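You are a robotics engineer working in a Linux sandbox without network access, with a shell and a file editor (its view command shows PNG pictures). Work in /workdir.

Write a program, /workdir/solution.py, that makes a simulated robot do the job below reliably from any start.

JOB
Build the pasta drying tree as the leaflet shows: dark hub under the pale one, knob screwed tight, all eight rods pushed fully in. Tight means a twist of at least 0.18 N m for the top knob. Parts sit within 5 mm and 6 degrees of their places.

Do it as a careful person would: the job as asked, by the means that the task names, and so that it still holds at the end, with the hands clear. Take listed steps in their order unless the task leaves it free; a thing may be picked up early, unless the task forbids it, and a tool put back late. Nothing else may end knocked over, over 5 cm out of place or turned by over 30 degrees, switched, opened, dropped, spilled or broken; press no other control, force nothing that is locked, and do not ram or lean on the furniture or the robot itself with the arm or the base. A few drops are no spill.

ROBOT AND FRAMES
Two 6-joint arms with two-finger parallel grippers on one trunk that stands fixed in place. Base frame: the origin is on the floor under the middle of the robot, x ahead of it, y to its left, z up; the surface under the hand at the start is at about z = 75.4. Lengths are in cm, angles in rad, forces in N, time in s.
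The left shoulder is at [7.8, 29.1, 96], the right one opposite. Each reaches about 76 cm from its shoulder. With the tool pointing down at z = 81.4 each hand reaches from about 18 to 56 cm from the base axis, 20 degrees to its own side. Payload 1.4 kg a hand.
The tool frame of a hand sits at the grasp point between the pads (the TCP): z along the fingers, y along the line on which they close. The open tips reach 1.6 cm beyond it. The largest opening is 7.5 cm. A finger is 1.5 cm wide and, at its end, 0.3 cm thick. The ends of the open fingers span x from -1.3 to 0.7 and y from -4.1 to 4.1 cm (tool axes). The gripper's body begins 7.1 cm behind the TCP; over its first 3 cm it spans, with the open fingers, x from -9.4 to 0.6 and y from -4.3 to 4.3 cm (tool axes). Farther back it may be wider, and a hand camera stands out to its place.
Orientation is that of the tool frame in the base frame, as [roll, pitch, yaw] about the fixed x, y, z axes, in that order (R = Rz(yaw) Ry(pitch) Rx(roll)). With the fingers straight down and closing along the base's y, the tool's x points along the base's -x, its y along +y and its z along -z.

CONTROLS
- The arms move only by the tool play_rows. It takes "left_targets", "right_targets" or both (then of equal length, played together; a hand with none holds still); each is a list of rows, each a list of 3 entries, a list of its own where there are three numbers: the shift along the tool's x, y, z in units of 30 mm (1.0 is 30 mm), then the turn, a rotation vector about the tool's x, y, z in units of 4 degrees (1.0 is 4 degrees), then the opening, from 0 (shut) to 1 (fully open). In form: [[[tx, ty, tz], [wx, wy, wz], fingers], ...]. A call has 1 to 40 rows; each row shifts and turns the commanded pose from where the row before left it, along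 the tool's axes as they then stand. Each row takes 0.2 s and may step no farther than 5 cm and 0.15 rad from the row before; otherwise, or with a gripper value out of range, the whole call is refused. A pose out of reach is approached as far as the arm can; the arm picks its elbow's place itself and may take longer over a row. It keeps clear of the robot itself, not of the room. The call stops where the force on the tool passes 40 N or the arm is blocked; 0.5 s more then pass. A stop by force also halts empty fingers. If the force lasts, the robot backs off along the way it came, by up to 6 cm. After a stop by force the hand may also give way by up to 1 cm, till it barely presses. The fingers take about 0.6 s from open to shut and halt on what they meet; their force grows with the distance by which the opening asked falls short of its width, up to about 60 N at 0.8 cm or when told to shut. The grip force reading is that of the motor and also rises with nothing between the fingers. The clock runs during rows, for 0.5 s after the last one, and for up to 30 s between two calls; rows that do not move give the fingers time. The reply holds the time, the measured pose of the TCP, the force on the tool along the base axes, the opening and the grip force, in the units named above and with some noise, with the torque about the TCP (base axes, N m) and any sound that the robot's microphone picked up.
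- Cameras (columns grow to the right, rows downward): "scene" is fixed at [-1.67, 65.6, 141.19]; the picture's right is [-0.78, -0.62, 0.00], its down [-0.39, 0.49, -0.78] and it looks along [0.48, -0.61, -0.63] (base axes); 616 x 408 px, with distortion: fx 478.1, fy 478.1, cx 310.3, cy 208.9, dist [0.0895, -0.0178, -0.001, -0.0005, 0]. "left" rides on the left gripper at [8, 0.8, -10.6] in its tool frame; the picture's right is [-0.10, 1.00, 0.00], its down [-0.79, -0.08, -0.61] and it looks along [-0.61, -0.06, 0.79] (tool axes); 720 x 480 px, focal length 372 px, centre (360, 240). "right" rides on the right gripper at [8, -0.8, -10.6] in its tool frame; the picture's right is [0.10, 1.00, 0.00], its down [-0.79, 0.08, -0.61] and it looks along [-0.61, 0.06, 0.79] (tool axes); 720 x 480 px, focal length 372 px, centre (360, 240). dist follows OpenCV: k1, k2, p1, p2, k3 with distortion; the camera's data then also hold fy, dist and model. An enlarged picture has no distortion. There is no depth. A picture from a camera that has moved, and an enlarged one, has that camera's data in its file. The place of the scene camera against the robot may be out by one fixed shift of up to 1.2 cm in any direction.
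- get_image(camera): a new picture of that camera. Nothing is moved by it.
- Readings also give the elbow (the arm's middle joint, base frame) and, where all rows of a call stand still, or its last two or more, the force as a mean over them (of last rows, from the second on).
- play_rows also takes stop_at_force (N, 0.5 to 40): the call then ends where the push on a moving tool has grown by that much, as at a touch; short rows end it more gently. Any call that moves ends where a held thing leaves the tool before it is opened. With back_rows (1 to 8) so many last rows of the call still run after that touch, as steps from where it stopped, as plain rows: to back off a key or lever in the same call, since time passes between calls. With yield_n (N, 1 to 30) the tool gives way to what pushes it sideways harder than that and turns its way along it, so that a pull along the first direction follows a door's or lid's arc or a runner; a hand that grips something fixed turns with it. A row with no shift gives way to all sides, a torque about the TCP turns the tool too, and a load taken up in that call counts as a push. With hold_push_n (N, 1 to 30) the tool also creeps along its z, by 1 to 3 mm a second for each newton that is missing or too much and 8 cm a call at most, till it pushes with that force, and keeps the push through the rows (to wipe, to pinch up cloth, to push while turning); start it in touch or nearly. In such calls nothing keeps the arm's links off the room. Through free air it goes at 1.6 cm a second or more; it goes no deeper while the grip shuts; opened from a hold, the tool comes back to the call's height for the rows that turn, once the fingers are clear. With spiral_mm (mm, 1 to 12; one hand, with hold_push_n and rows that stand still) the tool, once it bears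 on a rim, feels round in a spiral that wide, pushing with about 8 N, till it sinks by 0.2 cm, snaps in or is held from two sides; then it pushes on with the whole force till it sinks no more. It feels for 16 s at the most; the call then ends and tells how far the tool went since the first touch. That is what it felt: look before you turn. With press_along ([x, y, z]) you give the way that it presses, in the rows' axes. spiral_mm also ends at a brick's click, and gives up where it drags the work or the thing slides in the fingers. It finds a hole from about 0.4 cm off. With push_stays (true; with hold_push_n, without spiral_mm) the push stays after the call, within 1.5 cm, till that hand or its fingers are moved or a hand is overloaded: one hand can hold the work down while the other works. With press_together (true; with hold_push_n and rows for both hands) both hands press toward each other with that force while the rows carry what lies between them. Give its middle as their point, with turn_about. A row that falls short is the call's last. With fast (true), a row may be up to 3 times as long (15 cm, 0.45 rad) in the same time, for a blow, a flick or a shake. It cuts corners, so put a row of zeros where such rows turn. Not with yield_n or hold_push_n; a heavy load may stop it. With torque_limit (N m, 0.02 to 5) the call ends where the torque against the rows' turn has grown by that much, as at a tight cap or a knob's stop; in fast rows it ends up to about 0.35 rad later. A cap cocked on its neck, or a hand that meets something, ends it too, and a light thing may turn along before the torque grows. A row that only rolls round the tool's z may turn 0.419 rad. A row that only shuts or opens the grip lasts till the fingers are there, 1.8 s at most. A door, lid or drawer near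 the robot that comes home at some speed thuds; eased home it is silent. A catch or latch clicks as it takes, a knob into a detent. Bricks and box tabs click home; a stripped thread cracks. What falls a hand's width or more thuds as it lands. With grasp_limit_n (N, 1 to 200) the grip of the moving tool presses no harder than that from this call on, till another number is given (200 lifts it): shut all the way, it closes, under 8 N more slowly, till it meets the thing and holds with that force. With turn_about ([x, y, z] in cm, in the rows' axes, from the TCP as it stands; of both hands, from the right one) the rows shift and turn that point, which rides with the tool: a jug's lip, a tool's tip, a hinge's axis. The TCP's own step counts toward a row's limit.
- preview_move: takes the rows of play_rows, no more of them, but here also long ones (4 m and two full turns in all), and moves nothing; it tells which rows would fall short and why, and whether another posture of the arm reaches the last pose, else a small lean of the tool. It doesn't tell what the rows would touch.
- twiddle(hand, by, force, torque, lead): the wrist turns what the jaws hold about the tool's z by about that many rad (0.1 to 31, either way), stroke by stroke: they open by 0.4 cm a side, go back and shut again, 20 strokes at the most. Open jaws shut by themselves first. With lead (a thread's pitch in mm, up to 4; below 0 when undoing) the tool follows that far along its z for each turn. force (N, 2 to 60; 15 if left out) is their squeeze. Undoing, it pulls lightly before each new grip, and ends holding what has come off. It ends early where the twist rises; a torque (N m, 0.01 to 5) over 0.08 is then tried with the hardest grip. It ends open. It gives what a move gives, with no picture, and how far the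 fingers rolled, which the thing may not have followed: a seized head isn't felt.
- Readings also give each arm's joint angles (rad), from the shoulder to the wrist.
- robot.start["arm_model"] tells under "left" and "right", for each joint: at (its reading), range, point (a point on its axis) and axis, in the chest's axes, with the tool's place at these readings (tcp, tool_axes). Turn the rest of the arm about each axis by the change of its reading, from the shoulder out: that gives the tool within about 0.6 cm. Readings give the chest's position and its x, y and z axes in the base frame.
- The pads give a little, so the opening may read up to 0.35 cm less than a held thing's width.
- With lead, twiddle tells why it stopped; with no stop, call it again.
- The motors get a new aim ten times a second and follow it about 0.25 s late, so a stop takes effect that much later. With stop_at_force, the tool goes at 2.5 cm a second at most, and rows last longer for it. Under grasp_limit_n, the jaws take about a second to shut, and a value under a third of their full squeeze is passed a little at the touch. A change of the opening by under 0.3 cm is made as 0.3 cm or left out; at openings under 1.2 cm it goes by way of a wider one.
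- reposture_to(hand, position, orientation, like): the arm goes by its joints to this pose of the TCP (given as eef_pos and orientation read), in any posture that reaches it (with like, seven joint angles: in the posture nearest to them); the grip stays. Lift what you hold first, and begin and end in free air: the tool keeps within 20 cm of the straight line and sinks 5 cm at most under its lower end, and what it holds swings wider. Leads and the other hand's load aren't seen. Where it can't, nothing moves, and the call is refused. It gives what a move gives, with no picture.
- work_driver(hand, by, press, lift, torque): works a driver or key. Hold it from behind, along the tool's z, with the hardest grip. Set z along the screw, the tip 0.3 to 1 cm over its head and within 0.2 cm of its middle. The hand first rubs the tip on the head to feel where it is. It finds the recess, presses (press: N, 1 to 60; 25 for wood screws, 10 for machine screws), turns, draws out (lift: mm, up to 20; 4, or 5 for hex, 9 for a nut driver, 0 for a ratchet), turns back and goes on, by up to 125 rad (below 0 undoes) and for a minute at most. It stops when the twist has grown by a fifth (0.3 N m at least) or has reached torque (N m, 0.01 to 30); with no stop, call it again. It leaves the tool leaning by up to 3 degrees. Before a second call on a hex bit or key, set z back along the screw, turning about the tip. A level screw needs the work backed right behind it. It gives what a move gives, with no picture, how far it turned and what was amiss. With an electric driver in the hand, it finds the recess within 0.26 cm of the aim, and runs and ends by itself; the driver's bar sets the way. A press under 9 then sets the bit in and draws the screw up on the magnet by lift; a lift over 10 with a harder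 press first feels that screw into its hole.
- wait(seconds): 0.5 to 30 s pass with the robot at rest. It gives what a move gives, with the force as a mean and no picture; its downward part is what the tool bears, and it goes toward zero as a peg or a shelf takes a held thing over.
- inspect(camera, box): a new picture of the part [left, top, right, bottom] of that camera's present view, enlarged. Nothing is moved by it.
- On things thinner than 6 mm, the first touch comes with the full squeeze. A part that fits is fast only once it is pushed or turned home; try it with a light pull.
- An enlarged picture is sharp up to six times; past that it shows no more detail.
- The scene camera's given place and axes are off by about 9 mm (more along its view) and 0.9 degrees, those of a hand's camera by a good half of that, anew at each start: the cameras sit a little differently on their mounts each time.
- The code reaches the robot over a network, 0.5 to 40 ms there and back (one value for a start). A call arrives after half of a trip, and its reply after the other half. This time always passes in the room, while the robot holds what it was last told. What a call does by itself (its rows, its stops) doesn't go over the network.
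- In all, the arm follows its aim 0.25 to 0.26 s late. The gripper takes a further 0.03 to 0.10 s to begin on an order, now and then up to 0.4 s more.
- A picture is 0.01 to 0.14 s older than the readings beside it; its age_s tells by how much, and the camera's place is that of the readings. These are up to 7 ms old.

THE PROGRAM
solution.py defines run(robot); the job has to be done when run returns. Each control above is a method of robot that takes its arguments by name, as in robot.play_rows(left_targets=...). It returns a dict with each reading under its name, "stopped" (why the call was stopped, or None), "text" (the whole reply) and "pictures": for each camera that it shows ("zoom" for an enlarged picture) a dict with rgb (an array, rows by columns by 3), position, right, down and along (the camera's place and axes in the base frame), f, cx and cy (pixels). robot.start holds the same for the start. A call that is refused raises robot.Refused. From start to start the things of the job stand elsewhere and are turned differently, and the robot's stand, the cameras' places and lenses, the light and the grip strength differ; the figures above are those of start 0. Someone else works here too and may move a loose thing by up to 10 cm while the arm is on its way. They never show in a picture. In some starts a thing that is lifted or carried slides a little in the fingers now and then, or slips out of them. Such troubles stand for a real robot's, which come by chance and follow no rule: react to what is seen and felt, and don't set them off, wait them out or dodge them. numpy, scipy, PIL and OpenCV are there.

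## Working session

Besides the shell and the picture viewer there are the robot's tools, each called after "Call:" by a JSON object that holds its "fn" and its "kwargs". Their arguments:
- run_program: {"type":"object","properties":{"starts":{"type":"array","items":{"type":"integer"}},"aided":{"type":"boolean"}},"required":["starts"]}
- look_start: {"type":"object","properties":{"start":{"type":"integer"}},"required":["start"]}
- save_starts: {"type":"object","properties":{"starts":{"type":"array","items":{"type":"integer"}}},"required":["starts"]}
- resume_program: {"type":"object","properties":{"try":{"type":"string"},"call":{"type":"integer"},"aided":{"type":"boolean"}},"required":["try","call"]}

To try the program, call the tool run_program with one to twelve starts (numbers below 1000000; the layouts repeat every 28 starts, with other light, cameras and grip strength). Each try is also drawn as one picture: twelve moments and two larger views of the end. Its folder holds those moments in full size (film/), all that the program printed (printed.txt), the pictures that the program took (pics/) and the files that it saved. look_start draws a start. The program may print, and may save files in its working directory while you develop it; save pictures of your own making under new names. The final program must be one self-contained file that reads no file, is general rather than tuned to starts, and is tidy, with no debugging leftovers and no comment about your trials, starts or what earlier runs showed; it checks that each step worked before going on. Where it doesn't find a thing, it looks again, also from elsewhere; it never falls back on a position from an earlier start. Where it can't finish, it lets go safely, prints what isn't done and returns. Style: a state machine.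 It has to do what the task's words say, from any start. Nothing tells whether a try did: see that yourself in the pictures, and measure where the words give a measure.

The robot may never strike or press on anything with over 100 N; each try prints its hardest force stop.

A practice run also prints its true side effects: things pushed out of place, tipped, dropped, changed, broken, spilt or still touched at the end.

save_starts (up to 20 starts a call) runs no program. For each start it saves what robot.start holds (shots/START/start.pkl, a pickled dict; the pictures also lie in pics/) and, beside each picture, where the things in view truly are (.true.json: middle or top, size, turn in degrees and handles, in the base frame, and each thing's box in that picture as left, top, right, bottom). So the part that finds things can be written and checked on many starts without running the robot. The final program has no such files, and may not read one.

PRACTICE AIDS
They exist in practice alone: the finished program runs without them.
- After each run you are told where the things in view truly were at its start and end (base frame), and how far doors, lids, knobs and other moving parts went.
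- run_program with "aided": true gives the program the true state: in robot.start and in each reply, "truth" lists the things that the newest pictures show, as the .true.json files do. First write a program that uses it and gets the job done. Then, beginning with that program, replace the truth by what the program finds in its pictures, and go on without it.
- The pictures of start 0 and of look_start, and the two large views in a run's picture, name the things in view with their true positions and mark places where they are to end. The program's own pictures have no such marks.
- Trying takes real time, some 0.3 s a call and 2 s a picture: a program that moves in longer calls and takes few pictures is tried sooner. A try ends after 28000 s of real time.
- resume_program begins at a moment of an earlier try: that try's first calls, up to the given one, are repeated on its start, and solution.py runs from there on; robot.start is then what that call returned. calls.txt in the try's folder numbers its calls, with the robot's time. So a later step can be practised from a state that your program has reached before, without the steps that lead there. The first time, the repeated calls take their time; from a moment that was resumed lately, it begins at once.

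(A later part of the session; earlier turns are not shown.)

```bash
cd /workdir && cat src/a_geom.py src/b_shapes.py src/c_belief.py
```

```text
import functools
import itertools
import math

import cv2
import numpy as np
from scipy.linalg import block_diag
from scipy.sparse.csgraph import dijkstra
from scipy.spatial import ConvexHull
from scipy.spatial.transform import Rotation

# ---------------------------------------------------------------- geometry (cm, rad)

DEG = math.pi / 180
UP = np.array([0.0, 0.0, 1.0])


def rx(a):
    c, s = math.cos(a), math.sin(a)
    return np.array([[1, 0, 0], [0, c, -s], [0, s, c]])


def ry(a):
    c, s = math.cos(a), math.sin(a)
    return np.array([[c, 0, s], [0, 1, 0], [-s, 0, c]])


def rz(a):
    c, s = math.cos(a), math.sin(a)
    return np.array([[c, -s, 0], [s, c, 0], [0, 0, 1]])


def rot(v):
    return cv2.Rodrigues(np.array(v, float))[0]


def rotvec(R):
    return cv2.Rodrigues(np.array(R, float))[0][:, 0]


def skew(v):
    return np.array([[0, -v[2], v[1]], [v[2], 0, -v[0]], [-v[1], v[0], 0]])


def cross(a, b):
    return a[..., [1, 2, 0]] * b[..., [2, 0, 1]] - a[..., [2, 0, 1]] * b[..., [1, 2, 0]]


def norm(v):
    return np.sqrt(np.square(v).sum(-1))


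def unit(v):
    return np.asarray(v, float) / max(norm(v), 1e-9)


def pose(R=None, p=(0, 0, 0)):
    T = np.eye(4)
    if R is not None:
        T[:3, :3] = R
    T[:3, 3] = p
    return T


def shift(x=0.0, y=0.0, z=0.0):
    return pose(p=(x, y, z))


def moved(T, step):
    """T shifted along the base's axes."""
    return pose(T[:3, :3], T[:3, 3] + step)


def inv(T):
    return pose(T[:3, :3].T, -T[:3, :3].T @ T[:3, 3])


def apply(T, points):
    return np.asarray(points) @ T[:3, :3].T + T[:3, 3]


def nudge(T, d):
    """T shifted by d[:3] and turned by d[3:], both along its own axes."""
    return T @ pose(rot(d[3:]), d[:3])


def offset(A, B):
    """The nudge that takes A to B."""
    D = inv(A) @ B
    return np.concatenate([D[:3, 3], rotvec(D[:3, :3])])


def carry(T):
    """Turns a small nudge of a frame into the nudge of what is fixed to it at T."""
    C = np.zeros((6, 6))
    C[:3, :3] = C[3:, 3:] = T[:3, :3].T
    C[:3, 3:] = -T[:3, :3].T @ skew(T[:3, 3])
    return C


def spread(cm, degrees):
    return np.concatenate([np.ones(3) * cm, np.ones(3) * degrees * DEG])


def grid(x0, x1, y0, y1, step):
    return np.stack(np.meshgrid(np.arange(x0, x1, step), np.arange(y0, y1, step), indexing="ij"), -1).reshape(-1, 2)


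def between(A, B, step=1.5, turn=4 * DEG):
    """Poses from just after A to B, on a straight line."""
    d = offset(A, B)
    n = max(1, math.ceil(max(norm(d[:3]) / step, norm(d[3:]) / turn)))
    return [nudge(A, d * k / n) for k in range(1, n + 1)]


# ---------------------------------------------------------------- the arms' kinematics

SIDE = {"left": -1.0, "right": 1.0}
LOW = np.array([-2.58, -1.535, 0.035, -1.535, 0.035, -2.059])
HIGH = np.array([3.01, 2.059, 3.054, 1.535, 3.106, 2.059])
DOWN = np.diag([-1.0, 1.0, -1.0])
WRIST_TO_TCP = np.array([4.4, 0.0, 16.63])
UPPER, FORE, FORE_BEND = 26.4, math.hypot(24.5, 6.0), math.atan2(6.0, 24.5)
OPENING = 7.5


def aim(azimuth, tilt, roll=0.0):
    """Tool axes, in degrees: pointing down at tilt 0, level along the azimuth at tilt 90."""
    return rz(azimuth * DEG) @ ry(-tilt * DEG) @ DOWN @ rz(roll * DEG)


def chain(side, q):
    """The tool's pose, and a point on each joint's axis with that axis."""
    s = SIDE[side]
    Z = rz(s * q[0])
    foot = np.array([6.0, -30.0 * s, 96.0])
    shoulder = foot + 2.0 * Z[:, 0]
    elbow = shoulder + UPPER * (math.sin(q[1]) * Z[:, 0] + math.cos(q[1]) * UP)
    bend = q[1] + q[2] - FORE_BEND
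    fore = elbow + FORE * (math.sin(bend) * Z[:, 0] + math.cos(bend) * UP)
    P = Z @ ry(q[1] + q[2] + q[3] - math.pi)
    wrist = fore - 7.4 * P[:, 2]
    R = P @ rx(-s * (q[4] - math.pi / 2)) @ DOWN @ rz(s * q[5])
    points = np.array([foot, shoulder, elbow, fore, wrist, wrist])
    axes = np.array([s * UP, Z[:, 1], Z[:, 1], Z[:, 1], -s * P[:, 0], s * R[:, 2]])
    return pose(R, wrist + R @ WRIST_TO_TCP), points, axes


def fk(side, q):
    return chain(side, q)[0]


def jacobian(side, q):
    """The tool's nudge for a turn of each joint."""
    T, points, axes = chain(side, q)
    return np.vstack([(cross(axes, T[:3, 3] - points) @ T[:3, :3]).T, (axes @ T[:3, :3]).T])


def ik(side, T):
    s = SIDE[side]
    wrist = T[:3, 3] - T[:3, :3] @ WRIST_TO_TCP - (6.0, -30.0 * s, 96.0)
    azimuth = math.atan2(wrist[1], wrist[0])
    M = rz(-azimuth) @ T[:3, :3] @ DOWN
    bend = math.asin(max(-1.0, min(1.0, -M[1, 2])))
    pitch = math.atan2(M[0, 2], M[2, 2])
    roll = -math.atan2(M[1, 0], M[1, 1])
    u = math.hypot(wrist[0], wrist[1]) - 2.0 + 7.4 * math.sin(pitch)
    v = wrist[2] + 7.4 * math.cos(pitch)
    c = (u * u + v * v - UPPER ** 2 - FORE ** 2) / (2 * UPPER * FORE)
    if abs(c) > 1:
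        return None
    e = math.acos(c)
    q2 = math.atan2(u, v) - math.atan2(FORE * math.sin(e), UPPER + FORE * c)
    q3 = e + FORE_BEND
    q4 = (pitch - q2 - q3) % (2 * math.pi) - math.pi
    return np.array([s * azimuth, q2, q3, q4, math.pi / 2 - s * bend, s * roll])


def leeway(q):
    """How far a posture is from the joints' limits, a stretched elbow and a locked wrist."""
    return min((q - LOW).min(), (HIGH - q).min(), q[2] - FORE_BEND - 0.25, 1.3 - abs(q[4] - math.pi / 2))


def camera_mount(side):
    s = SIDE[side]
    along = unit([-0.609, 0.0595 * s, 0.791])
    right = np.array([0.0975 * s, 0.995, 0.0])
    right = unit(right - along * (along @ right))
    return pose(np.c_[right, cross(along, right), along], [7.96, -0.77 * s, -10.63])


# ---------------------------------------------------------------- the shapes of things

EDGE_STEP = 0.04
BOARD_Z, BOARD_THICK = 76.6, 1.2
COLLAR_TOP, SOCKET_DEPTH = 4.7, 3.5
SHOULDER, SPIGOT_TOP, STUD_TOP = 21.5, 27.1, 28.5
HUB_HALF, HUB_THICK, HOLE_DEPTH = 2.8, 2.8, 2.0
ROD_HALF, KNOB_HALF = 8.0, 1.6
LEAFLET_LEAN = 24 * DEG
STAND = shift(10.0, -32.0)
NOTCHES = [pose(ry(90 * DEG), (-6.0, s * (21.5 + 4.2 * k), 1.5)) for s in (1, -1) for k in range(4)]


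def square(half, half_y=None):
    return np.array([[1, 1], [-1, 1], [-1, -1], [1, -1]]) * (half, half_y or half)


def level(outline, z):
    return np.c_[outline, np.full(len(outline), z)]


def box(x0, x1, y0, y1, z0, z1):
    return np.array(list(itertools.product((x0, x1), (y0, y1), (z0, z1))), float)


class Shape:
    """A rigid thing: its sharp edges, its round flanks, the solids that hide them and its bulk."""

    def __init__(self):
        self.points, self.tangents, self.corners = np.zeros((3, 0, 3))
        self.counts = np.zeros(0, int)
        self.tubes, self.solids, self.blocks = [], [], []

    def add(self, points, tangents):
        self.points = np.vstack([self.points, points])
        self.tangents = np.vstack([self.tangents, tangents])
        self.counts = np.r_[self.counts, np.arange(len(points)) - len(points) // 2]

    def line(self, a, b):
        length = norm(b - a)
        trim = min(0.12, 0.3 * length)
        s = np.arange(trim, length - trim, EDGE_STEP)[:, None]
        self.add(a + s * unit(b - a), np.tile(unit(b - a), (len(s), 1)))

    def loop(self, corners):
        for a, b in zip(corners, np.roll(corners, -1, 0)):
            self.line(a, b)

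    def circle(self, T, radius):
        a = np.arange(0, 2 * math.pi, EDGE_STEP / radius)
        ring = np.c_[np.cos(a), np.sin(a), 0 * a]
        self.add(apply(T, radius * ring), cross(UP, ring) @ T[:3, :3].T)

    def solid(self, corners):
        self.corners = np.vstack([self.corners, corners])
        middle = corners.mean(0)
        planes = np.unique(ConvexHull(corners).equations.round(6), axis=0)
        self.solids.append((middle, norm(corners - middle).max(), planes))

    def block(self, middle, half_x, half_y, half_z, radius=0.0):
        self.blocks.append((shift(*middle), (half_x - radius, half_y - radius, half_z, radius)))

    def prism(self, outline, z0, z1, ends=(True, True), radius=0.0):
        low, high = level(outline, z0), level(outline, z1)
        for a, b in zip(low, high):
            self.line(a, b)
        for ring in itertools.compress((low, high), ends):
            self.loop(ring)
        self.solid(np.vstack([low, high]))
        self.block((*outline.mean(0), (z0 + z1) / 2), *np.ptp(outline, axis=0) / 2, (z1 - z0) / 2, radius)

    def tube(self, z0, z1, r0, r1, ends=(True, True)):
        a = np.arange(20) * math.pi / 10
        ring = np.c_[np.cos(a), np.sin(a)]
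        self.tubes.append((z0, z1, r0, r1))
        self.solid(np.vstack([level(r0 * ring, z0), level(r1 * ring, z1)]))
        self.block((0, 0, (z0 + z1) / 2), r0, r0, (z1 - z0) / 2, r0)
        for z, r in itertools.compress(((z0, r0), (z1, r1)), ends):
            self.circle(shift(z=z), r)

    def slender(self):
        size = np.ptp(np.vstack([self.points, self.corners]), axis=0)
        return size[2] > 4 * size[0]

    def balls(self):
        """Balls (x, y, z, radius) that fill the bulk."""
        balls = []
        for T, (x, y, z, radius) in self.blocks:
            halves = np.array([x + radius, y + radius, z])
            r = halves.min()
            rows = [np.linspace(r - h, h - r, 1 + math.ceil(1.5 * (h - r) / r)) for h in halves]
            balls.append(level(apply(T, list(itertools.product(*rows))), r))
        return np.vstack(balls)

    def edges(self, eye, angle):
        """Edge samples about `angle` apart as seen from `eye`: points and tangents."""
        rays = self.points - eye
        seen = norm(cross(self.tangents, rays)) / np.square(rays).sum(1)
        every = 2 ** np.round(np.log2(np.clip(angle / (EDGE_STEP * seen + 1e-9), 1, 512))).astype(int)
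        keep = self.counts % every == 0
        out = [(self.points[keep], self.tangents[keep])]
        reach, bearing = math.hypot(eye[0], eye[1]), math.atan2(eye[1], eye[0])
        for z0, z1, r0, r1 in self.tubes:
            c = (r0 + (r1 - r0) * (eye[2] - z0) / (z1 - z0)) / max(reach, 1e-6)
            for sign in (-1, 1) if abs(c) < 0.95 else ():
                a = bearing + sign * math.acos(c)
                low, high = [np.array([r * math.cos(a), r * math.sin(a), z]) for z, r in ((z0, r0), (z1, r1))]
                n = round(math.acos(min(1.0, unit(low - eye) @ unit(high - eye))) / angle)
                p = low + (np.arange(n)[:, None] + 0.5) / max(n, 1) * (high - low)
                out.append((p, np.tile(unit(high - low), (n, 1))))
        return [np.vstack(column) for column in zip(*out)]

    def hides(self, eye, points, margin):
        hidden = np.zeros(len(points), bool)
        rays = points - eye
        lengths = np.square(rays).sum(1)
        for middle, radius, planes in self.solids:
            t = np.clip(rays @ (middle - eye) / lengths, 0, 1)
            near = np.flatnonzero(norm(eye - middle + t[:, None] * rays) < radius + 0.3)
            if len(near):
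                slope = rays[near] @ planes[:, :3].T
                t = (margin - planes[:, :3] @ eye - planes[:, 3]) / np.where(np.abs(slope) < 1e-9, 1e-9, slope)
                enter, leave = np.where(slope < 0, t, 0.0).max(1), np.where(slope >= 0, t, 1.0).min(1)
                hidden[near] |= np.maximum(enter, 0.0) < np.minimum(leave, 1.0)
        return hidden


def board_shape():
    shape = Shape()
    shape.prism(square(15.85, 37.92), -BOARD_THICK, 0, (False, True))
    shape.prism(square(2.5) + STAND[:2, 3], 0, 2.97)
    for x, y in itertools.product((-11.5, -0.5), (-27.8, 27.8)):
        shape.prism(square(0.4, 7.8) + (x, y), 0, 1.0, (False, True))
    return shape


def surroundings_shape():
    """The table and the leaflet that leans behind the board, in the board's frame."""
    shape = Shape()
    shape.block((0, 0, -BOARD_THICK - 10), 200, 200, 10)
    shape.blocks.append((shift(26.6, 0, 12.0) @ pose(ry(LEAFLET_LEAN)), (0.3, 21.2, 14.6, 0.0)))
    return shape


def base_shape():
    shape = Shape()
    shape.tube(0, 2.6, 8.8, 8.8)
    shape.tube(2.6, COLLAR_TOP, 2.4, 2.4)
    shape.loop(level(square(1.125), COLLAR_TOP))
    return shape


def post_shape():
    shape = Shape()
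    shape.prism(square(0.9), 0, SHOULDER)
    shape.prism(square(0.6), SHOULDER, SPIGOT_TOP - 0.1, (False, True))
    shape.tube(SPIGOT_TOP, STUD_TOP - 0.05, 0.25, 0.25, (False, True))
    return shape


def hub_shape(twist):
    shape = Shape()
    a, b, h = HUB_HALF, HUB_HALF - 0.8, HUB_THICK / 2
    shape.prism(np.array([[a, b], [b, a], [-b, a], [-a, b], [-a, -b], [-b, -a], [b, -a], [a, -b]]), -h, h, radius=1.0)
    for z in (-h, h):
        shape.loop(level(square(0.76), z) @ rz(twist).T)
    for k in range(4):
        shape.circle(pose(rz(k * 90 * DEG)) @ pose(ry(90 * DEG), (a, 0, 0)), 0.615)
    return shape


def knob_shape():
    shape = Shape()
    shape.tube(-KNOB_HALF, 0.0, 1.6, 1.6, (True, False))
    shape.tube(0.0, 0.7, 1.55, 1.55, (False, False))
    shape.tube(0.7, 1.5, 1.55, 1.25, (False, True))
    shape.circle(shift(z=-KNOB_HALF), 0.42)
    return shape


def rod_shape():
    shape = Shape()
    shape.tube(0.13 - ROD_HALF, ROD_HALF - 0.13, 0.5, 0.5)
    return shape


def upright(period, step):
    return [rz(a * DEG) for a in range(0, period, step)]


def lying(period, step):
    return [R @ ry(90 * DEG) for R in upright(period, step)]


def pinch(tilt, height, short):
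    """The tool's pose in a part's frame, with the TCP that much short of the part's axis."""
    return pose(aim(0, tilt), (0, 0, height)) @ shift(z=-short)


class Kind:
    """A sort of part: how it looks and lies, its symmetries, and the (cost, tool pose) pairs by which it is held."""

    def __init__(self, shape, colour, rests, step, reversible, width, newtons, grips):
        self.shape, self.colour, self.rests = shape, colour, rests
        self.width, self.weight, self.grips = width, newtons, grips
        self.spins = np.array([pose(R @ flip) for flip in [np.eye(3), DOWN][:1 + reversible] for R in upright(360, step)])
        self.turns = np.array([1, 1, step == 90])
        self.middle, self.tip = (shape.corners.min(0) + shape.corners.max(0)) / 2, shape.corners[:, 2].min() * UP


BASE = Kind(base_shape(), None, upright(90, 15), 90, False, 4.8, 17.0, [])
POST = Kind(post_shape(), (0.0, 0.56, 0.02), lying(360, 4), 90, False, 1.8, 0.55,
            [(abs(tilt - 78) / 40 + abs(z - 14) / 10, pinch(tilt, z, 0.0)) for tilt in range(-116, 117, 8) if abs(tilt) > 55
             for z in (10, 12, 14, 16, 18)])
DARK_HUB, PALE_HUB = [Kind(hub_shape(twist * DEG), colour, upright(90, 10) + lying(180, 15), 90, True, 2 * HUB_HALF, 0.45,
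                           [(0.0, pinch(tilt, 0, 0.8)) for tilt in range(-90, 91, 3)])
                      for twist, colour in ((0, (-0.55, 0.41, -0.07)), (45, POST.colour))]
KNOB = Kind(knob_shape(), DARK_HUB.colour, [np.eye(3), DOWN] + lying(360, 30), 15, False, 2 * KNOB_HALF, 0.15,
            [(0.0, pinch(tilt, 0, 0.6)) for tilt in range(-180, 180, 6)])
ROD = Kind(rod_shape(), POST.colour, lying(180, 5), 15, True, 1.0, 0.09,
           [(abs(z) / 10 + short - 0.4, pinch(tilt, z, short)) for tilt in range(42, 139, 8)
            for z in (-6.5, -3.5, -1.5, 0, 1.5, 3.5, 6.5) for short in (0.4, 1.15)])

FINGER_CUTS = np.array([[-5.5, -9.4, 0.3, 2.6], [-4.9, -6.6, 0.3, 2.4], [-1.04, -3.1, 0.1, 0.75], [1.6, -0.8, 0.0, 0.28]])
FINGER_FRONT = 0.65


@functools.lru_cache(None)
def hand_shape(gap):
    """What the hand hides from its camera. FINGER_CUTS holds z, back edge, inner and outer face."""
    shape = Shape()
    rings = [box(back, FINGER_FRONT, inner + gap / 2, outer + gap / 2, z, z) for z, back, inner, outer in FINGER_CUTS]
    for s, i in itertools.product((1, -1), range(3)):
        shape.solid(np.vstack(rings[i:i + 2]) * (1, s, 1))
    shape.solid(box(-9.4, FINGER_FRONT, -2.6 - gap / 2, 2.6 + gap / 2, -7.2, -5.5))
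    shape.solid(box(-9.4, FINGER_FRONT, -4.4, 4.4, -10.1, -7.1))
    return shape


def open_fingers_shape():
    shape = Shape()
    outline = np.array([[0.65, 0, 1.6], [0.65, 0.276, 1.6], [0.65, 0.743, -1.04], [0.65, 2.35, -4.9]])
    back = np.array([[-0.93, 0, 1.3], [-4.49, 0.227, -2.6]])
    for s, edge in itertools.product((1, -1), (outline, back)):
        edge = (edge + (0, OPENING / 2, 0)) * (1, s, 1)
        for a, b in zip(edge, edge[1:]):
            shape.line(a, b)
    return shape


@functools.lru_cache(None)
def hand_balls(gap):
    """Balls (x, y, z, radius) that fill the gripper, its camera and the wrist, in the tool's frame."""
    balls = []
    for z in (1.35, 0.5, -0.4, -1.4, -2.6, -4.2):
        back, thick = [np.interp(z, FINGER_CUTS[:, 0], FINGER_CUTS[:, k]) for k in (1, 3)]
        r = max(0.2, thick / 2)
        balls += [(x, s * (gap / 2 + r), z, r) for x in np.linspace(back + r, FINGER_FRONT - r, 4) for s in (1, -1)]
    balls += [(x, y, -7.8, 2.2) for x in (-7.4, -4.4, -1.4) for y in (-2.8, 0, 2.8)]
    balls += [(x, y, -6.2, 0.8) for x in (-8.7, 0.0) for y in np.linspace(-1, 1, 5) * max(3.6, 1.8 + gap / 2)]
    balls += [(-4.4, 0, z, 3.0) for z in (-11.5, -14.0, -16.6, -19.0)]
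    balls += [(x, 0, -11.8, 0.9) for x in (0.0, 1.7, 3.4, 5.1, 6.8)] + [(8.6, 0.4, -11.4, 1.7), (8.6, -0.4, -11.4, 1.7)]
    return np.array(balls)


def arm_balls(side, q):
    """Balls that fill the links from the shoulder to the wrist."""
    _, points, axes = chain(side, q)
    t = np.linspace(0, 1, 6)[:, None]
    upper, fore = points[1] + t * (points[2] - points[1]), points[2] + t * (points[3] - points[2])
    motor = points[4] - 6.3 * SIDE[side] * axes[4]
    return level(np.vstack([upper, fore, (points[3] + motor) / 2, motor]), 4.2)


# ---------------------------------------------------------------- what is believed about where things are


class Belief:
    """One Gaussian over the errors of both arms' readings and of every thing's pose."""

    def __init__(self):
        self.x, self.cov, self.rng = np.zeros(0), np.zeros((0, 0)), np.random.default_rng(1)

    def enrol(self, sigmas):
        slot = slice(len(self.x), len(self.x) + len(sigmas))
        self.x = np.r_[self.x, np.zeros(len(sigmas))]
        self.cov = block_diag(self.cov, np.diag(np.square(sigmas)))
        return slot

    def fade(self, slot, keep, sigmas):
        """Keeps that share of what is known about the slot and adds fresh doubt."""
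        self.x[slot] *= keep
        self.cov[slot] *= keep
        self.cov[:, slot] *= keep
        self.cov[slot, slot] += np.diag(np.square(sigmas))


class Frame:
    """An uncertain pose that rides on its parent frame."""

    def __init__(self, belief, name, shape=None):
        self.belief, self.name, self.shape = belief, name, shape
        self.slot = belief.enrol(np.zeros(6))
        self.parent = self.anchor = None

    def put(self, parent, local, cm, degrees):
        self.parent, self.anchor = parent, local
        self.belief.fade(self.slot, 0.0, spread(cm, degrees))

    def loosen(self, cm, degrees, pivot=None):
        """Allows for a move of about that size: along the frame's own axes, or the parent's about a pivot there."""
        C = np.eye(6) if pivot is None else carry(shift(*pivot * -1) @ self.local)
        self.belief.cov[self.slot, self.slot] += C * spread(cm, degrees) ** 2 @ C.T

    @property
    def known(self):
        return self.anchor is not None

    @property
    def local(self):
        return nudge(self.anchor, self.belief.x[self.slot])

    @property
    def T(self):
        return self.local if self.parent is None else self.parent.T @ self.local

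    def slope(self):
        """The frame's nudge for a change of each of the belief's numbers."""
        J = np.zeros((6, len(self.belief.x))) if self.parent is None else carry(self.local) @ self.parent.slope()
        J[:, self.slot] += np.eye(6)
        return J


class Part(Frame):
    """A part, and its place (seat) on another part (host), which it enters by `depth` against its own z axis."""

    def __init__(self, belief, name, kind):
        super().__init__(belief, name, kind.shape)
        self.kind, self.fitted, self.host, self.seat, self.depth = kind, False, None, None, 0.0

    def assign(self, host, seat, depth):
        self.host, self.seat, self.depth = host, seat, depth

    @property
    def error(self):
        """The nudge from the seat to where the part is."""
        return offset(self.host.T @ self.seat, self.T)

    @property
    def place(self):
        """The part's middle in its parent's frame."""
        return apply(self.local, self.kind.middle)

    @property
    def tip(self):
        return apply(self.T, self.kind.tip)

    def doubt(self):
        """How unsure the tip's place against the host is."""
        J = carry(shift(*self.kind.tip)) @ (self.slope() - carry(inv(self.host.T) @ self.T) @ self.host.slope())
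        return math.sqrt(np.trace(J[:3] @ self.belief.cov @ J[:3].T))

    def hand_over(self, parent, cm, degrees):
        """Lets the part ride on another frame from where it is now."""
        self.put(parent, inv(parent.T) @ self.T, cm, degrees * self.kind.turns)

    def rename_axes(self, spin):
        """Turns the frame by one of the part's symmetries."""
        C, self.anchor = carry(spin), self.local @ spin
        self.belief.x[self.slot] = 0
        self.belief.cov[self.slot] = C @ self.belief.cov[self.slot]
        self.belief.cov[:, self.slot] = self.belief.cov[:, self.slot] @ C.T


class Hand:
    """The true pose of a hand: the joints' readings, corrected for their errors as the cameras show them."""

    MIDDLE = np.array([0.0, 0.6, 1.5, 0.6, 1.57, 0.0])
    DRIFT = np.array([0.2, 0.25, 0.3, 0.35, 0.35, 0.35]) * DEG
    PLAY = 0.2 * DEG
    KILOGRAMS = np.array([[1.0], [0.8], [0.4], [0.7]]) * (np.arange(6) < np.array([[2], [3], [5], [6]]))

    def __init__(self, belief, side, q):
        self.belief, self.side, self.q = belief, side, q
        self.gap, self.slack = OPENING, np.zeros(6)
        zeros, gains = np.array([1.5, 2.5, 3, 3, 3, 4]) * DEG, np.full(6, 0.006)
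        sag, play = np.array([0, 0.08, 0.12, 0.4, 0.4, 0.4]) * DEG, np.array([0.15, 0.05, 0.05, 0.05, 0.1, 0.1]) * DEG
        self.joints = belief.enrol(np.r_[zeros, gains, sag, play, self.DRIFT])
        self.ends = belief.enrol(np.r_[spread(0.4, 0.3), spread(0.15, 0.4)])
        self.foot = shift(6.0, -30.0 * SIDE[side], 96.0)

    def turn_to(self, q):
        travel = q - self.q
        self.q, self.slack = q, np.clip(self.slack - travel / self.PLAY, -1, 1)
        keep = math.exp(-norm(travel) / 3 - (norm(travel) / 0.8) ** 2 - 0.001)
        self.belief.fade(slice(self.joints.stop - 6, self.joints.stop), keep, self.DRIFT * math.sqrt(1 - keep ** 2))

    def loosen(self, cm, degrees):
        """Allows for a passing error of the hand's pose of about that size."""
        J, slot = jacobian(self.side, self.q), slice(self.joints.stop - 6, self.joints.stop)
        back = np.linalg.solve(J.T @ (J / spread(cm, degrees)[:, None] ** 2) + np.eye(6) / (2 * DEG) ** 2, np.eye(6))
        self.belief.cov[slot, slot] += back

    def error_terms(self, q):
        """For each joint: its zero, its gain, the weight that it bears, its play and its drift."""
        T, points, axes = chain(self.side, q)
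        arms = np.array([points[2], points[3], points[4], apply(T, (-4.4, 0, -9))])[:, None] - points
        load = 0.098 * (self.KILOGRAMS * (arms[..., 0] * axes[:, 1] - arms[..., 1] * axes[:, 0])).sum(0)
        return np.array([np.ones(6), q - self.MIDDLE, load, self.slack, np.ones(6)])

    def true_angles(self, q):
        return q + (self.error_terms(q) * self.belief.x[self.joints].reshape(5, 6)).sum(0)

    def end_errors(self):
        """How the arm's foot and its tool are off."""
        ends = self.belief.x[self.ends]
        return nudge(self.foot, ends[:6]) @ inv(self.foot), nudge(np.eye(4), ends[6:])

    def at(self, q):
        foot, tool = self.end_errors()
        return foot @ fk(self.side, self.true_angles(q)) @ tool

    def posture(self, T, room=0.0):
        """The readings at which the hand truly is at T, if it gets there with that much leeway."""
        foot, tool = self.end_errors()
        q = wanted = ik(self.side, inv(foot) @ T @ inv(tool))
        if wanted is None or leeway(wanted) < room - 0.15:
            return None
        for _ in range(2):
            q = q + wanted - self.true_angles(q)
        return q if leeway(q) >= room else None

    @property
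    def T(self):
        return self.at(self.q)

    @property
    def shape(self):
        return hand_shape(round(self.gap, 1))

    def slope(self):
        J = np.zeros((6, len(self.belief.x)))
        true = self.true_angles(self.q)
        J[:, self.joints] = np.tile(jacobian(self.side, true), 5) * self.error_terms(self.q).ravel()
        J[:, self.ends] = np.hstack([carry(inv(self.foot) @ fk(self.side, true)), np.eye(6)])
        return J
```

```bash
cd /workdir && cat src/d_vision.py src/e_plan.py
```

```text
# ---------------------------------------------------------------- fitting the shapes' edges to pictures

SHAPE_DOUBT = spread(0.025, 0.15)
DEPTH_DOUBT = 0.003


def given_pose(picture):
    u, _, v = np.linalg.svd(np.c_[picture["right"], picture["down"], picture["along"]])
    return pose(u @ v, picture["position"])


class View:
    """A picture from a camera that is fixed at `mount` in a frame; `balls` may stand in its way."""

    def __init__(self, picture, frame, mount, balls=()):
        self.frame, self.mount, self.balls = frame, mount, np.reshape(balls, (-1, 4))
        self.rgb, self.f = picture["rgb"], picture["f"]
        self.centre = np.array([picture["cx"], picture["cy"]]) - 0.5
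        self.size = np.array(self.rgb.shape[1::-1])
        if "dist" in picture:
            K = np.array([[self.f, 0, self.centre[0]], [0, self.f, self.centre[1]], [0, 0, 1]])
            self.rgb = cv2.undistort(self.rgb, K, np.array(picture["dist"]))

    def tone(self):
        """Brightness, warmth and greenness, on a log scale."""
        mix = np.array([[1, 1, 1], [2.5, 0, -2.5], [-1.5, 3, -1.5]], np.float32) / 3
        return cv2.GaussianBlur(np.log(self.rgb.astype(np.float32) + 25.0) @ mix.T, (0, 0), 0.8)

    @property
    def T(self):
        return self.frame.T @ self.mount

    def pixels(self, P):
        """Where points in the camera's axes fall in the picture."""
        return self.centre + self.f * P[..., :2] / np.maximum(P[..., 2:], 0.5)

    def shows(self, P):
        uv = self.pixels(P)
        return (P[..., 2] > 1) & (uv > 5).all(-1) & (uv < self.size - 6).all(-1)

    def may_show(self, thing):
        P = apply(inv(self.T) @ thing.T, np.vstack([thing.shape.corners, thing.shape.points[:1]]))
        uv = self.pixels(P)
        return P[:, 2].max() > 1 and (uv.max(0) > -100).all() and (uv.min(0) < self.size + 100).all()

    def tones(self, points):
        uv = self.pixels(apply(inv(self.T), points)).round().astype(int).clip(0, self.size - 1)
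        return self.tone[uv[:, 1], uv[:, 0]]

    def sees(self, points, things):
        seen = self.shows(apply(inv(self.T), points))
        seen[seen] = ~self.blocked(points[seen], things)
        return seen

    def blocked(self, points, things):
        """Which of these points (base frame) the things, the camera's own hand or the balls hide."""
        eye, hidden = self.T[:3, 3], np.zeros(len(points), bool)
        for thing in [self.frame] * (self.frame.shape is not None) + list(things):
            into = inv(thing.T)
            margin = 0.12 if thing is self.frame else -0.02
            hidden |= thing.shape.hides(apply(into, eye), apply(into, points), margin)
        rays, centres = points - eye, self.balls[:, :3] - eye
        lengths, along = np.square(rays).sum(1)[:, None], rays @ centres.T
        t = np.clip(along / lengths, 0, 1)
        return hidden | (np.square(centres).sum(1) - 2 * t * along + t * t * lengths < self.balls[:, 3] ** 2).any(1)

    def outline(self, shapes, things, gap=7.0):
        """For each (shape, pose): its edge points in sight (own frame), their pixels and their normals."""
        into, found = inv(self.T), []
        for shape, T in shapes:
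            M = into @ T
            eye = inv(M)[:3, 3]
            points, tangents = shape.edges(eye, gap / self.f)
            keep = self.shows(apply(M, points)) & ~shape.hides(eye, points, -0.02)
            found.append((M, points[keep], tangents[keep], apply(T, points[keep])))
        hidden = self.blocked(np.vstack([np.zeros((0, 3))] + [f[3] for f in found]), things)
        out = []
        for (M, points, tangents, _), gone in zip(found, np.split(hidden, np.cumsum([len(f[1]) for f in found], dtype=int))):
            P, t = apply(M, points[~gone]), tangents[~gone] @ M[:3, :3].T
            along = t[:, :2] * P[:, 2:] - P[:, :2] * t[:, 2:]
            out.append((points[~gone], self.pixels(P), along[:, ::-1] * (1, -1) / (norm(along)[:, None] + 1e-9)))
        return out

    def slopes(self, uv, normals, reach):
        """How steeply the picture changes across each sample, at each offset within reach."""
        across, total = np.arange(-reach - 2, reach + 3)[None, :, None] * normals[:, None], 0
        for s in (-3.0, -1.5, 0.0, 1.5, 3.0):
            cells = ((uv + s * normals[:, ::-1] * (1, -1))[:, None] + across).astype(np.float32)
            total = total + cv2.remap(self.tone, cells, None, cv2.INTER_CUBIC, borderMode=cv2.BORDER_REPLICATE)
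        return norm(total[:, 2:] - total[:, :-2]) / 10

    def grain(self):
        uv = grid(0.05, 1, 0.05, 1, 0.07) * self.size
        return np.median(self.slopes(uv, np.tile([1.0, 0.0], (len(uv), 1)), 3))

    def peaks(self, uv, normals, reach):
        """Offsets of the picture's edges across each sample, and a weight for each (zero where there is none)."""
        g = self.slopes(uv, normals, reach)
        a, b, c = g[:, :-2], g[:, 1:-1], g[:, 2:]
        top = (b >= a) & (b > c)
        where = np.arange(-reach, reach + 1) + top * 0.5 * (a - c) / np.minimum(a - 2 * b + c, -1e-9)
        floor = 0.002 + 2.3 * self.grain + 0.17 * g.max(1, keepdims=True)
        return where, top * b ** 4 / (b ** 4 + floor ** 4)

    def shrunk(self, f):
        """The same view at no more than that focal length."""
        k = min(1.0, f / self.f)
        rgb = cv2.resize(self.rgb, None, fx=k, fy=k, interpolation=cv2.INTER_AREA)
        cx, cy = k * (self.centre + 0.5)
        return View(dict(rgb=rgb, f=k * self.f, cx=cx, cy=cy), self.frame, self.mount, self.balls)

    def response(self):
        """For twelve directions, how clearly an edge runs across that direction, at half size."""
        small = cv2.resize(self.tone, None, fx=0.5, fy=0.5, interpolation=cv2.INTER_AREA)
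        gx, gy = [cv2.Sobel(small, cv2.CV_32F, *d, scale=0.125) for d in ((1, 0), (0, 1))]
        xx, xy, yy = (gx * gx).sum(2), (gx * gy).sum(2), (gy * gy).sum(2)
        maps = []
        for a in np.arange(12) * 15 * DEG:
            across = math.cos(a) ** 2 * xx + math.sin(2 * a) * xy + math.sin(a) ** 2 * yy
            e = np.maximum(3 * across - 2 * (xx + yy), 0) / (xx + yy + 0.02 ** 2)
            maps.append(cv2.GaussianBlur(e, (0, 0), 1.0) - 0.7 * cv2.GaussianBlur(e, (0, 0), 5.0))
        return np.pad(maps, ((0, 0), (1, 1), (1, 1)))

    def match(self, uv, normals, shifts):
        """How well an outline lies on the picture's edges when it is moved by each of the shifts."""
        bins = np.round(np.arctan2(normals[:, 1], normals[:, 0]) / (15 * DEG)).astype(int) % 12
        cells = np.round(uv / 2 + 0.75).astype(int) + np.round(shifts[:, None] / 2).astype(int)
        rows, columns = self.response.shape[1:]
        return self.response[bins, cells[..., 1].clip(0, rows - 1), cells[..., 0].clip(0, columns - 1)].sum(1)

    def relative(self, thing):
        """The thing's pose in the camera's axes, and its nudge there for a change of the belief."""
        M = inv(self.T) @ thing.T
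        return M, thing.slope() - carry(self.mount @ M) @ self.frame.slope()


class Fit:
    """A tentative change of the belief that lays the things' edges on those of a picture."""

    def __init__(self, belief, view, things, others=()):
        self.belief, self.view = belief, view
        self.things, self.others = [[t for t in some if view.may_show(t)] for some in (things, others)]
        self.prior = belief.x.copy()
        self.found, self.sought, self.cost, self.gain = {}, {}, 0.0, None

    def share(self, thing):
        return self.found.get(thing, 0.0) / max(self.sought.get(thing, 0), 1)

    @property
    def overall(self):
        return sum(self.found.values()) / max(sum(self.sought.values()), 1)

    @property
    def clean(self):
        return self.overall > 0.8 and all(self.share(t) > 0.7 for t, count in self.sought.items() if count > 25)

    def outlines(self, things):
        return self.view.outline([(t.shape, t.T) for t in things], self.things + self.others)

    def evidence(self, thing, samples, blur):
        """Normal equations for the thing's nudge against the camera, no surer than the shapes are."""
        (points, uv, normals, where, weight), view = samples, self.view
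        M, A = view.relative(thing)
        P = apply(M, points)
        scale = view.f / P[:, 2:]
        miss = where - ((view.pixels(P) - uv) * normals).sum(1)[:, None]
        width = np.hypot(blur, 0.02 * scale)
        w = weight * np.exp(-0.5 * (miss / width) ** 2)
        w /= (w.sum(1, keepdims=True) + 0.25) * (1.5 * width) ** 2
        self.found[thing] = (weight * (np.abs(miss) < np.hypot(1.2, 0.04 * scale))).max(1).sum()
        self.sought[thing] = len(points)
        pull = scale * np.c_[normals, -(normals * P[:, :2]).sum(1) / P[:, 2]] @ M[:3, :3]
        middle = points.mean(0)
        J = np.c_[pull, cross(points - middle, pull)]
        H, g = (J * w.sum(1, keepdims=True)).T @ J, J.T @ (w * miss).sum(1)
        depth = DEPTH_DOUBT * np.r_[P.mean(0) @ M[:3, :3], 0, 0, 0]
        soften = np.linalg.inv(np.eye(6) + H @ (np.diag(SHAPE_DOUBT ** 2) + np.outer(depth, depth)))
        return carry(shift(*middle)) @ A, soften @ H, soften @ g

    def refine(self, blurs):
        """Returns the support: edges found, less those missed and the surprise of the change."""
        belief = self.belief
        for blur in blurs:
            self.found, self.sought, self.gain = {}, {}, None
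            sets = [(thing, (points, uv, normals, *self.view.peaks(uv, normals, int(2.5 * blur + 3))))
                    for thing, (points, uv, normals) in zip(self.things, self.outlines(self.things)) if len(points) > 3]
            for _ in range(3 if sets else 0):
                A, H, g = zip(*[self.evidence(thing, samples, blur) for thing, samples in sets])
                A, H, g = np.vstack(A), block_diag(*H), np.concatenate(g)
                spill = belief.cov @ A.T
                weigh = np.linalg.inv(np.eye(len(g)) + H @ A @ spill)
                pull = weigh @ (g + H @ A @ (belief.x - self.prior))
                belief.x = self.prior + spill @ pull
                self.cost, self.gain = pull @ A @ spill @ pull, (spill, weigh @ H)
        return sum(self.found.values()) - 0.25 * sum(self.sought.values()) - 0.5 * self.cost

    def drift(self, thing, point):
        """How a point of a thing slides and rolls in the picture with the belief, and where it is there."""
        M, A = self.view.relative(thing)
        A, P, R = carry(shift(*point)) @ A, apply(M, point), M[:3, :3]
        slide = self.view.f / P[2] * np.c_[np.eye(2), -P[:2] / P[2]] @ R @ A[:3]
        return np.vstack([slide, unit(P) @ R @ A[3:]]), self.view.pixels(P)

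    def guesses(self, movers, count):
        """Beliefs under which the movers, slid and rolled across the picture, lie well on its edges."""
        belief, view, out = self.belief, self.view, []
        outlines = self.outlines(movers)
        lead, (points, _, _) = max(zip(movers, outlines), key=lambda pair: len(pair[1][0]))
        uv, normals = [np.vstack([o[k] for o in outlines]) for k in (1, 2)]
        if len(points) < 6:
            return out
        uv, normals = uv[::1 + len(uv) // 250], normals[::1 + len(uv) // 250]
        J, pivot = self.drift(lead, points.mean(0))
        S = J @ belief.cov @ J.T + np.diag([4.0, 4.0, 1e-5])
        reach = np.minimum(3 * np.sqrt(np.diag(S)), (130, 130, 0.3))
        axes = [np.arange(-(r // 2), r // 2 + 1) * 2 for r in reach[:2]]
        shifts = np.stack(np.meshgrid(*axes), -1).reshape(-1, 2)
        step = 5.0 / norm(uv - pivot).mean()
        for roll in np.arange(-(reach[2] // step), reach[2] // step + 1) * step:
            R = rz(roll)[:2, :2]
            tries = level(shifts, roll)
            score = view.match(pivot + (uv - pivot) @ R.T, normals @ R.T, shifts)
            score = (score - 0.15 * (tries @ np.linalg.inv(S) * tries).sum(1)).reshape(len(axes[1]), -1)
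            tops = np.flatnonzero(score >= cv2.dilate(score, np.ones((5, 5))))
            out += [(score.flat[i], tries[i]) for i in tops[np.argsort(-score.flat[tops])[:count]]]
        out.sort(key=lambda guess: -guess[0])
        apart = [d for score, d in out[:count] if score > 0.5 * out[0][0] and (norm(d[:2]) > 5 or d[2])]
        return [belief.x + belief.cov @ J.T @ np.linalg.solve(S, d) for d in apart]

    def slips(self, thing):
        """Beliefs under which a slender thing lies farther along its own axis, which its flanks do not show."""
        cov, k = self.belief.cov, thing.slot.start + 2
        reach = round(3 * math.sqrt(cov[k, k]) / 0.4) if thing.shape.slender else 0
        return [self.belief.x + cov[k] / cov[k, k] * 0.4 * i for i in range(-reach, reach + 1) if i]

    def shakes(self, movers, count):
        """Beliefs drawn at random under which the movers keep their place in the picture."""
        belief, points = self.belief, [apply(t.T, o[0]) for t, o in zip(movers, self.outlines(movers))]
        lead = max(zip(movers, points), key=lambda pair: len(pair[1]))[0]
        if sum(map(len, points)) < 6:
            return []
        J, _ = self.drift(lead, apply(inv(lead.T), np.vstack(points).mean(0)))
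        values, vectors = np.linalg.eigh(belief.cov)
        draws = belief.rng.normal(size=(count, len(values))) * np.sqrt(values.clip(0)) @ vectors.T
        undo = np.linalg.solve(J @ belief.cov @ J.T + np.diag([25.0, 25.0, 1e-4]), J @ belief.cov)
        return list(belief.x + draws - draws @ J.T @ undo)

    def search(self, *groups, count=3, rounds=0):
        """Refines from the best first guesses for each group of things in turn, and anew while much is missed."""
        def best_of(starts, blurs):
            results = []
            for self.belief.x in starts:
                results.append((self.refine(blurs), self.belief.x))
            self.belief.x = max(results, key=lambda result: result[0])[1]

        best = (-np.inf, None)
        for k in range(1 + rounds):
            for movers in groups:
                best_of([self.belief.x] + self.guesses(movers, count) + self.shakes(movers, 5 * (k > 0)), (6, 3.5, 2))
                if len(movers) == 1 and self.slips(movers[0]):
                    best_of([self.belief.x] + self.slips(movers[0]), (2, 2))
            best = max(best, (self.refine((2, 1.2, 1)), self.belief.x), key=lambda result: result[0])
            self.belief.x = best[1]
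            if self.clean:
                break
        return self.refine((1,))

    def undo(self):
        self.belief.x = self.prior.copy()

    def anew(self):
        self.undo()
        return Fit(self.belief, self.view, self.things)

    def commit(self):
        if self.gain is not None:
            spill, weigh = self.gain
            cov = self.belief.cov - spill @ weigh @ spill.T
            self.belief.cov = (cov + cov.T) / 2


def true_mount(side, picture):
    """Where the camera really sits on the hand, from the outline of the open fingers."""
    belief = Belief()
    camera, fingers = Frame(belief, "camera"), Frame(belief, "fingers", open_fingers_shape())
    camera.put(None, camera_mount(side), 0.5, 0.3)
    fingers.put(None, np.eye(4), 0, 0)
    fit, results = Fit(belief, View(picture, camera, np.eye(4)), [fingers]), []
    for depth in (-0.7, 0.0, 0.7):
        belief.x = fit.prior + depth * (np.arange(12) == 2)
        results.append((fit.search([fingers]), camera.T))
    return max(results, key=lambda result: result[0])[1]


# ---------------------------------------------------------------- keeping clear

LEVERS = np.array([45.0, 45.0, 35.0, 24.0, 19.0, 12.0])


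def placed(T, balls):
    return np.c_[apply(T, balls[:, :3]), balls[:, 3]]


class Room:
    """The bulk of some (shape, pose) pairs and of some balls."""

    def __init__(self, shapes, balls=()):
        blocks = [(inv(T @ place)[:3], size) for shape, T in shapes for place, size in shape.blocks]
        self.into, self.sizes = np.reshape([b[0] for b in blocks], (-1, 3, 4)), np.reshape([b[1] for b in blocks], (-1, 4))
        self.balls = np.reshape(balls, (-1, 4))

    def clearance(self, balls):
        P = np.abs(self.into[:, :, :3] @ balls[:, :3].T + self.into[:, :, 3:]) - self.sizes[:, :3, None]
        flat = np.hypot(np.maximum(P[:, 0], 0), np.maximum(P[:, 1], 0)) + np.minimum(P[:, :2].max(1), 0)
        flat -= self.sizes[:, 3:]
        apart = np.hypot(np.maximum(flat, 0), np.maximum(P[:, 2], 0)) + np.minimum(np.maximum(flat, P[:, 2]), 0)
        least = (apart - balls[:, 3]).min(initial=np.inf)
        if len(self.balls):
            a, b = balls[:, :3], self.balls[:, :3]
            apart = np.sqrt(np.abs(np.square(a).sum(1)[:, None] + np.square(b).sum(1) - 2 * a @ b.T))
            least = min(least, (apart - balls[:, 3:] - self.balls[:, 3]).min())
        return least


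def travel(a, b):
    return norm((a - b) * LEVERS)


def route(start, goal, rest, clearance, margin, rng):
    """Postures from start to goal between which the clearance keeps the margin, or None."""
    ends = [(q, clearance(q) - 0.15) for q in (start, goal)]

    def spare(q):
        if leeway(q) < min(0.03, leeway(start), leeway(goal)) - 0.001:
            return -1.0
        return clearance(q) - min([margin] + [c + 0.12 * travel(q, end) for end, c in ends])

    def passable(a, b):
        t, length = 0.0, travel(a, b)
        while t < length:
            room = spare(a + (b - a) * t / length)
            if room < 0:
                return False
            t += max(0.8, 0.6 * room)
        return True

    nodes, checked = [start, goal], {}
    for attempt in range(10):
        points = np.array(nodes)
        costs = travel(points[:, None], points) + 3.0
        while True:
            for (i, j), fine in checked.items():
                costs[i, j] = costs[j, i] = costs[i, j] if fine else np.inf
            distances, before = dijkstra(costs, indices=1, return_predecessors=True)
            if np.isinf(distances[0]):
                break
            path = [0]
            while path[-1] != 1:
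                path.append(before[path[-1]])
            for i, j in zip(path, path[1:]):
                if (i, j) not in checked:
                    checked[i, j] = passable(nodes[i], nodes[j])
                if not checked[i, j]:
                    break
            else:
                return [nodes[i] for i in path]
        for _ in range(24):
            q = rng.dirichlet((0.5, 0.5, 0.3)) @ (start, goal, rest) + rng.normal(size=6) * (4 + 1.5 * attempt) / LEVERS
            if spare(q) > 0.3:
                nodes.append(q)
    return None
```

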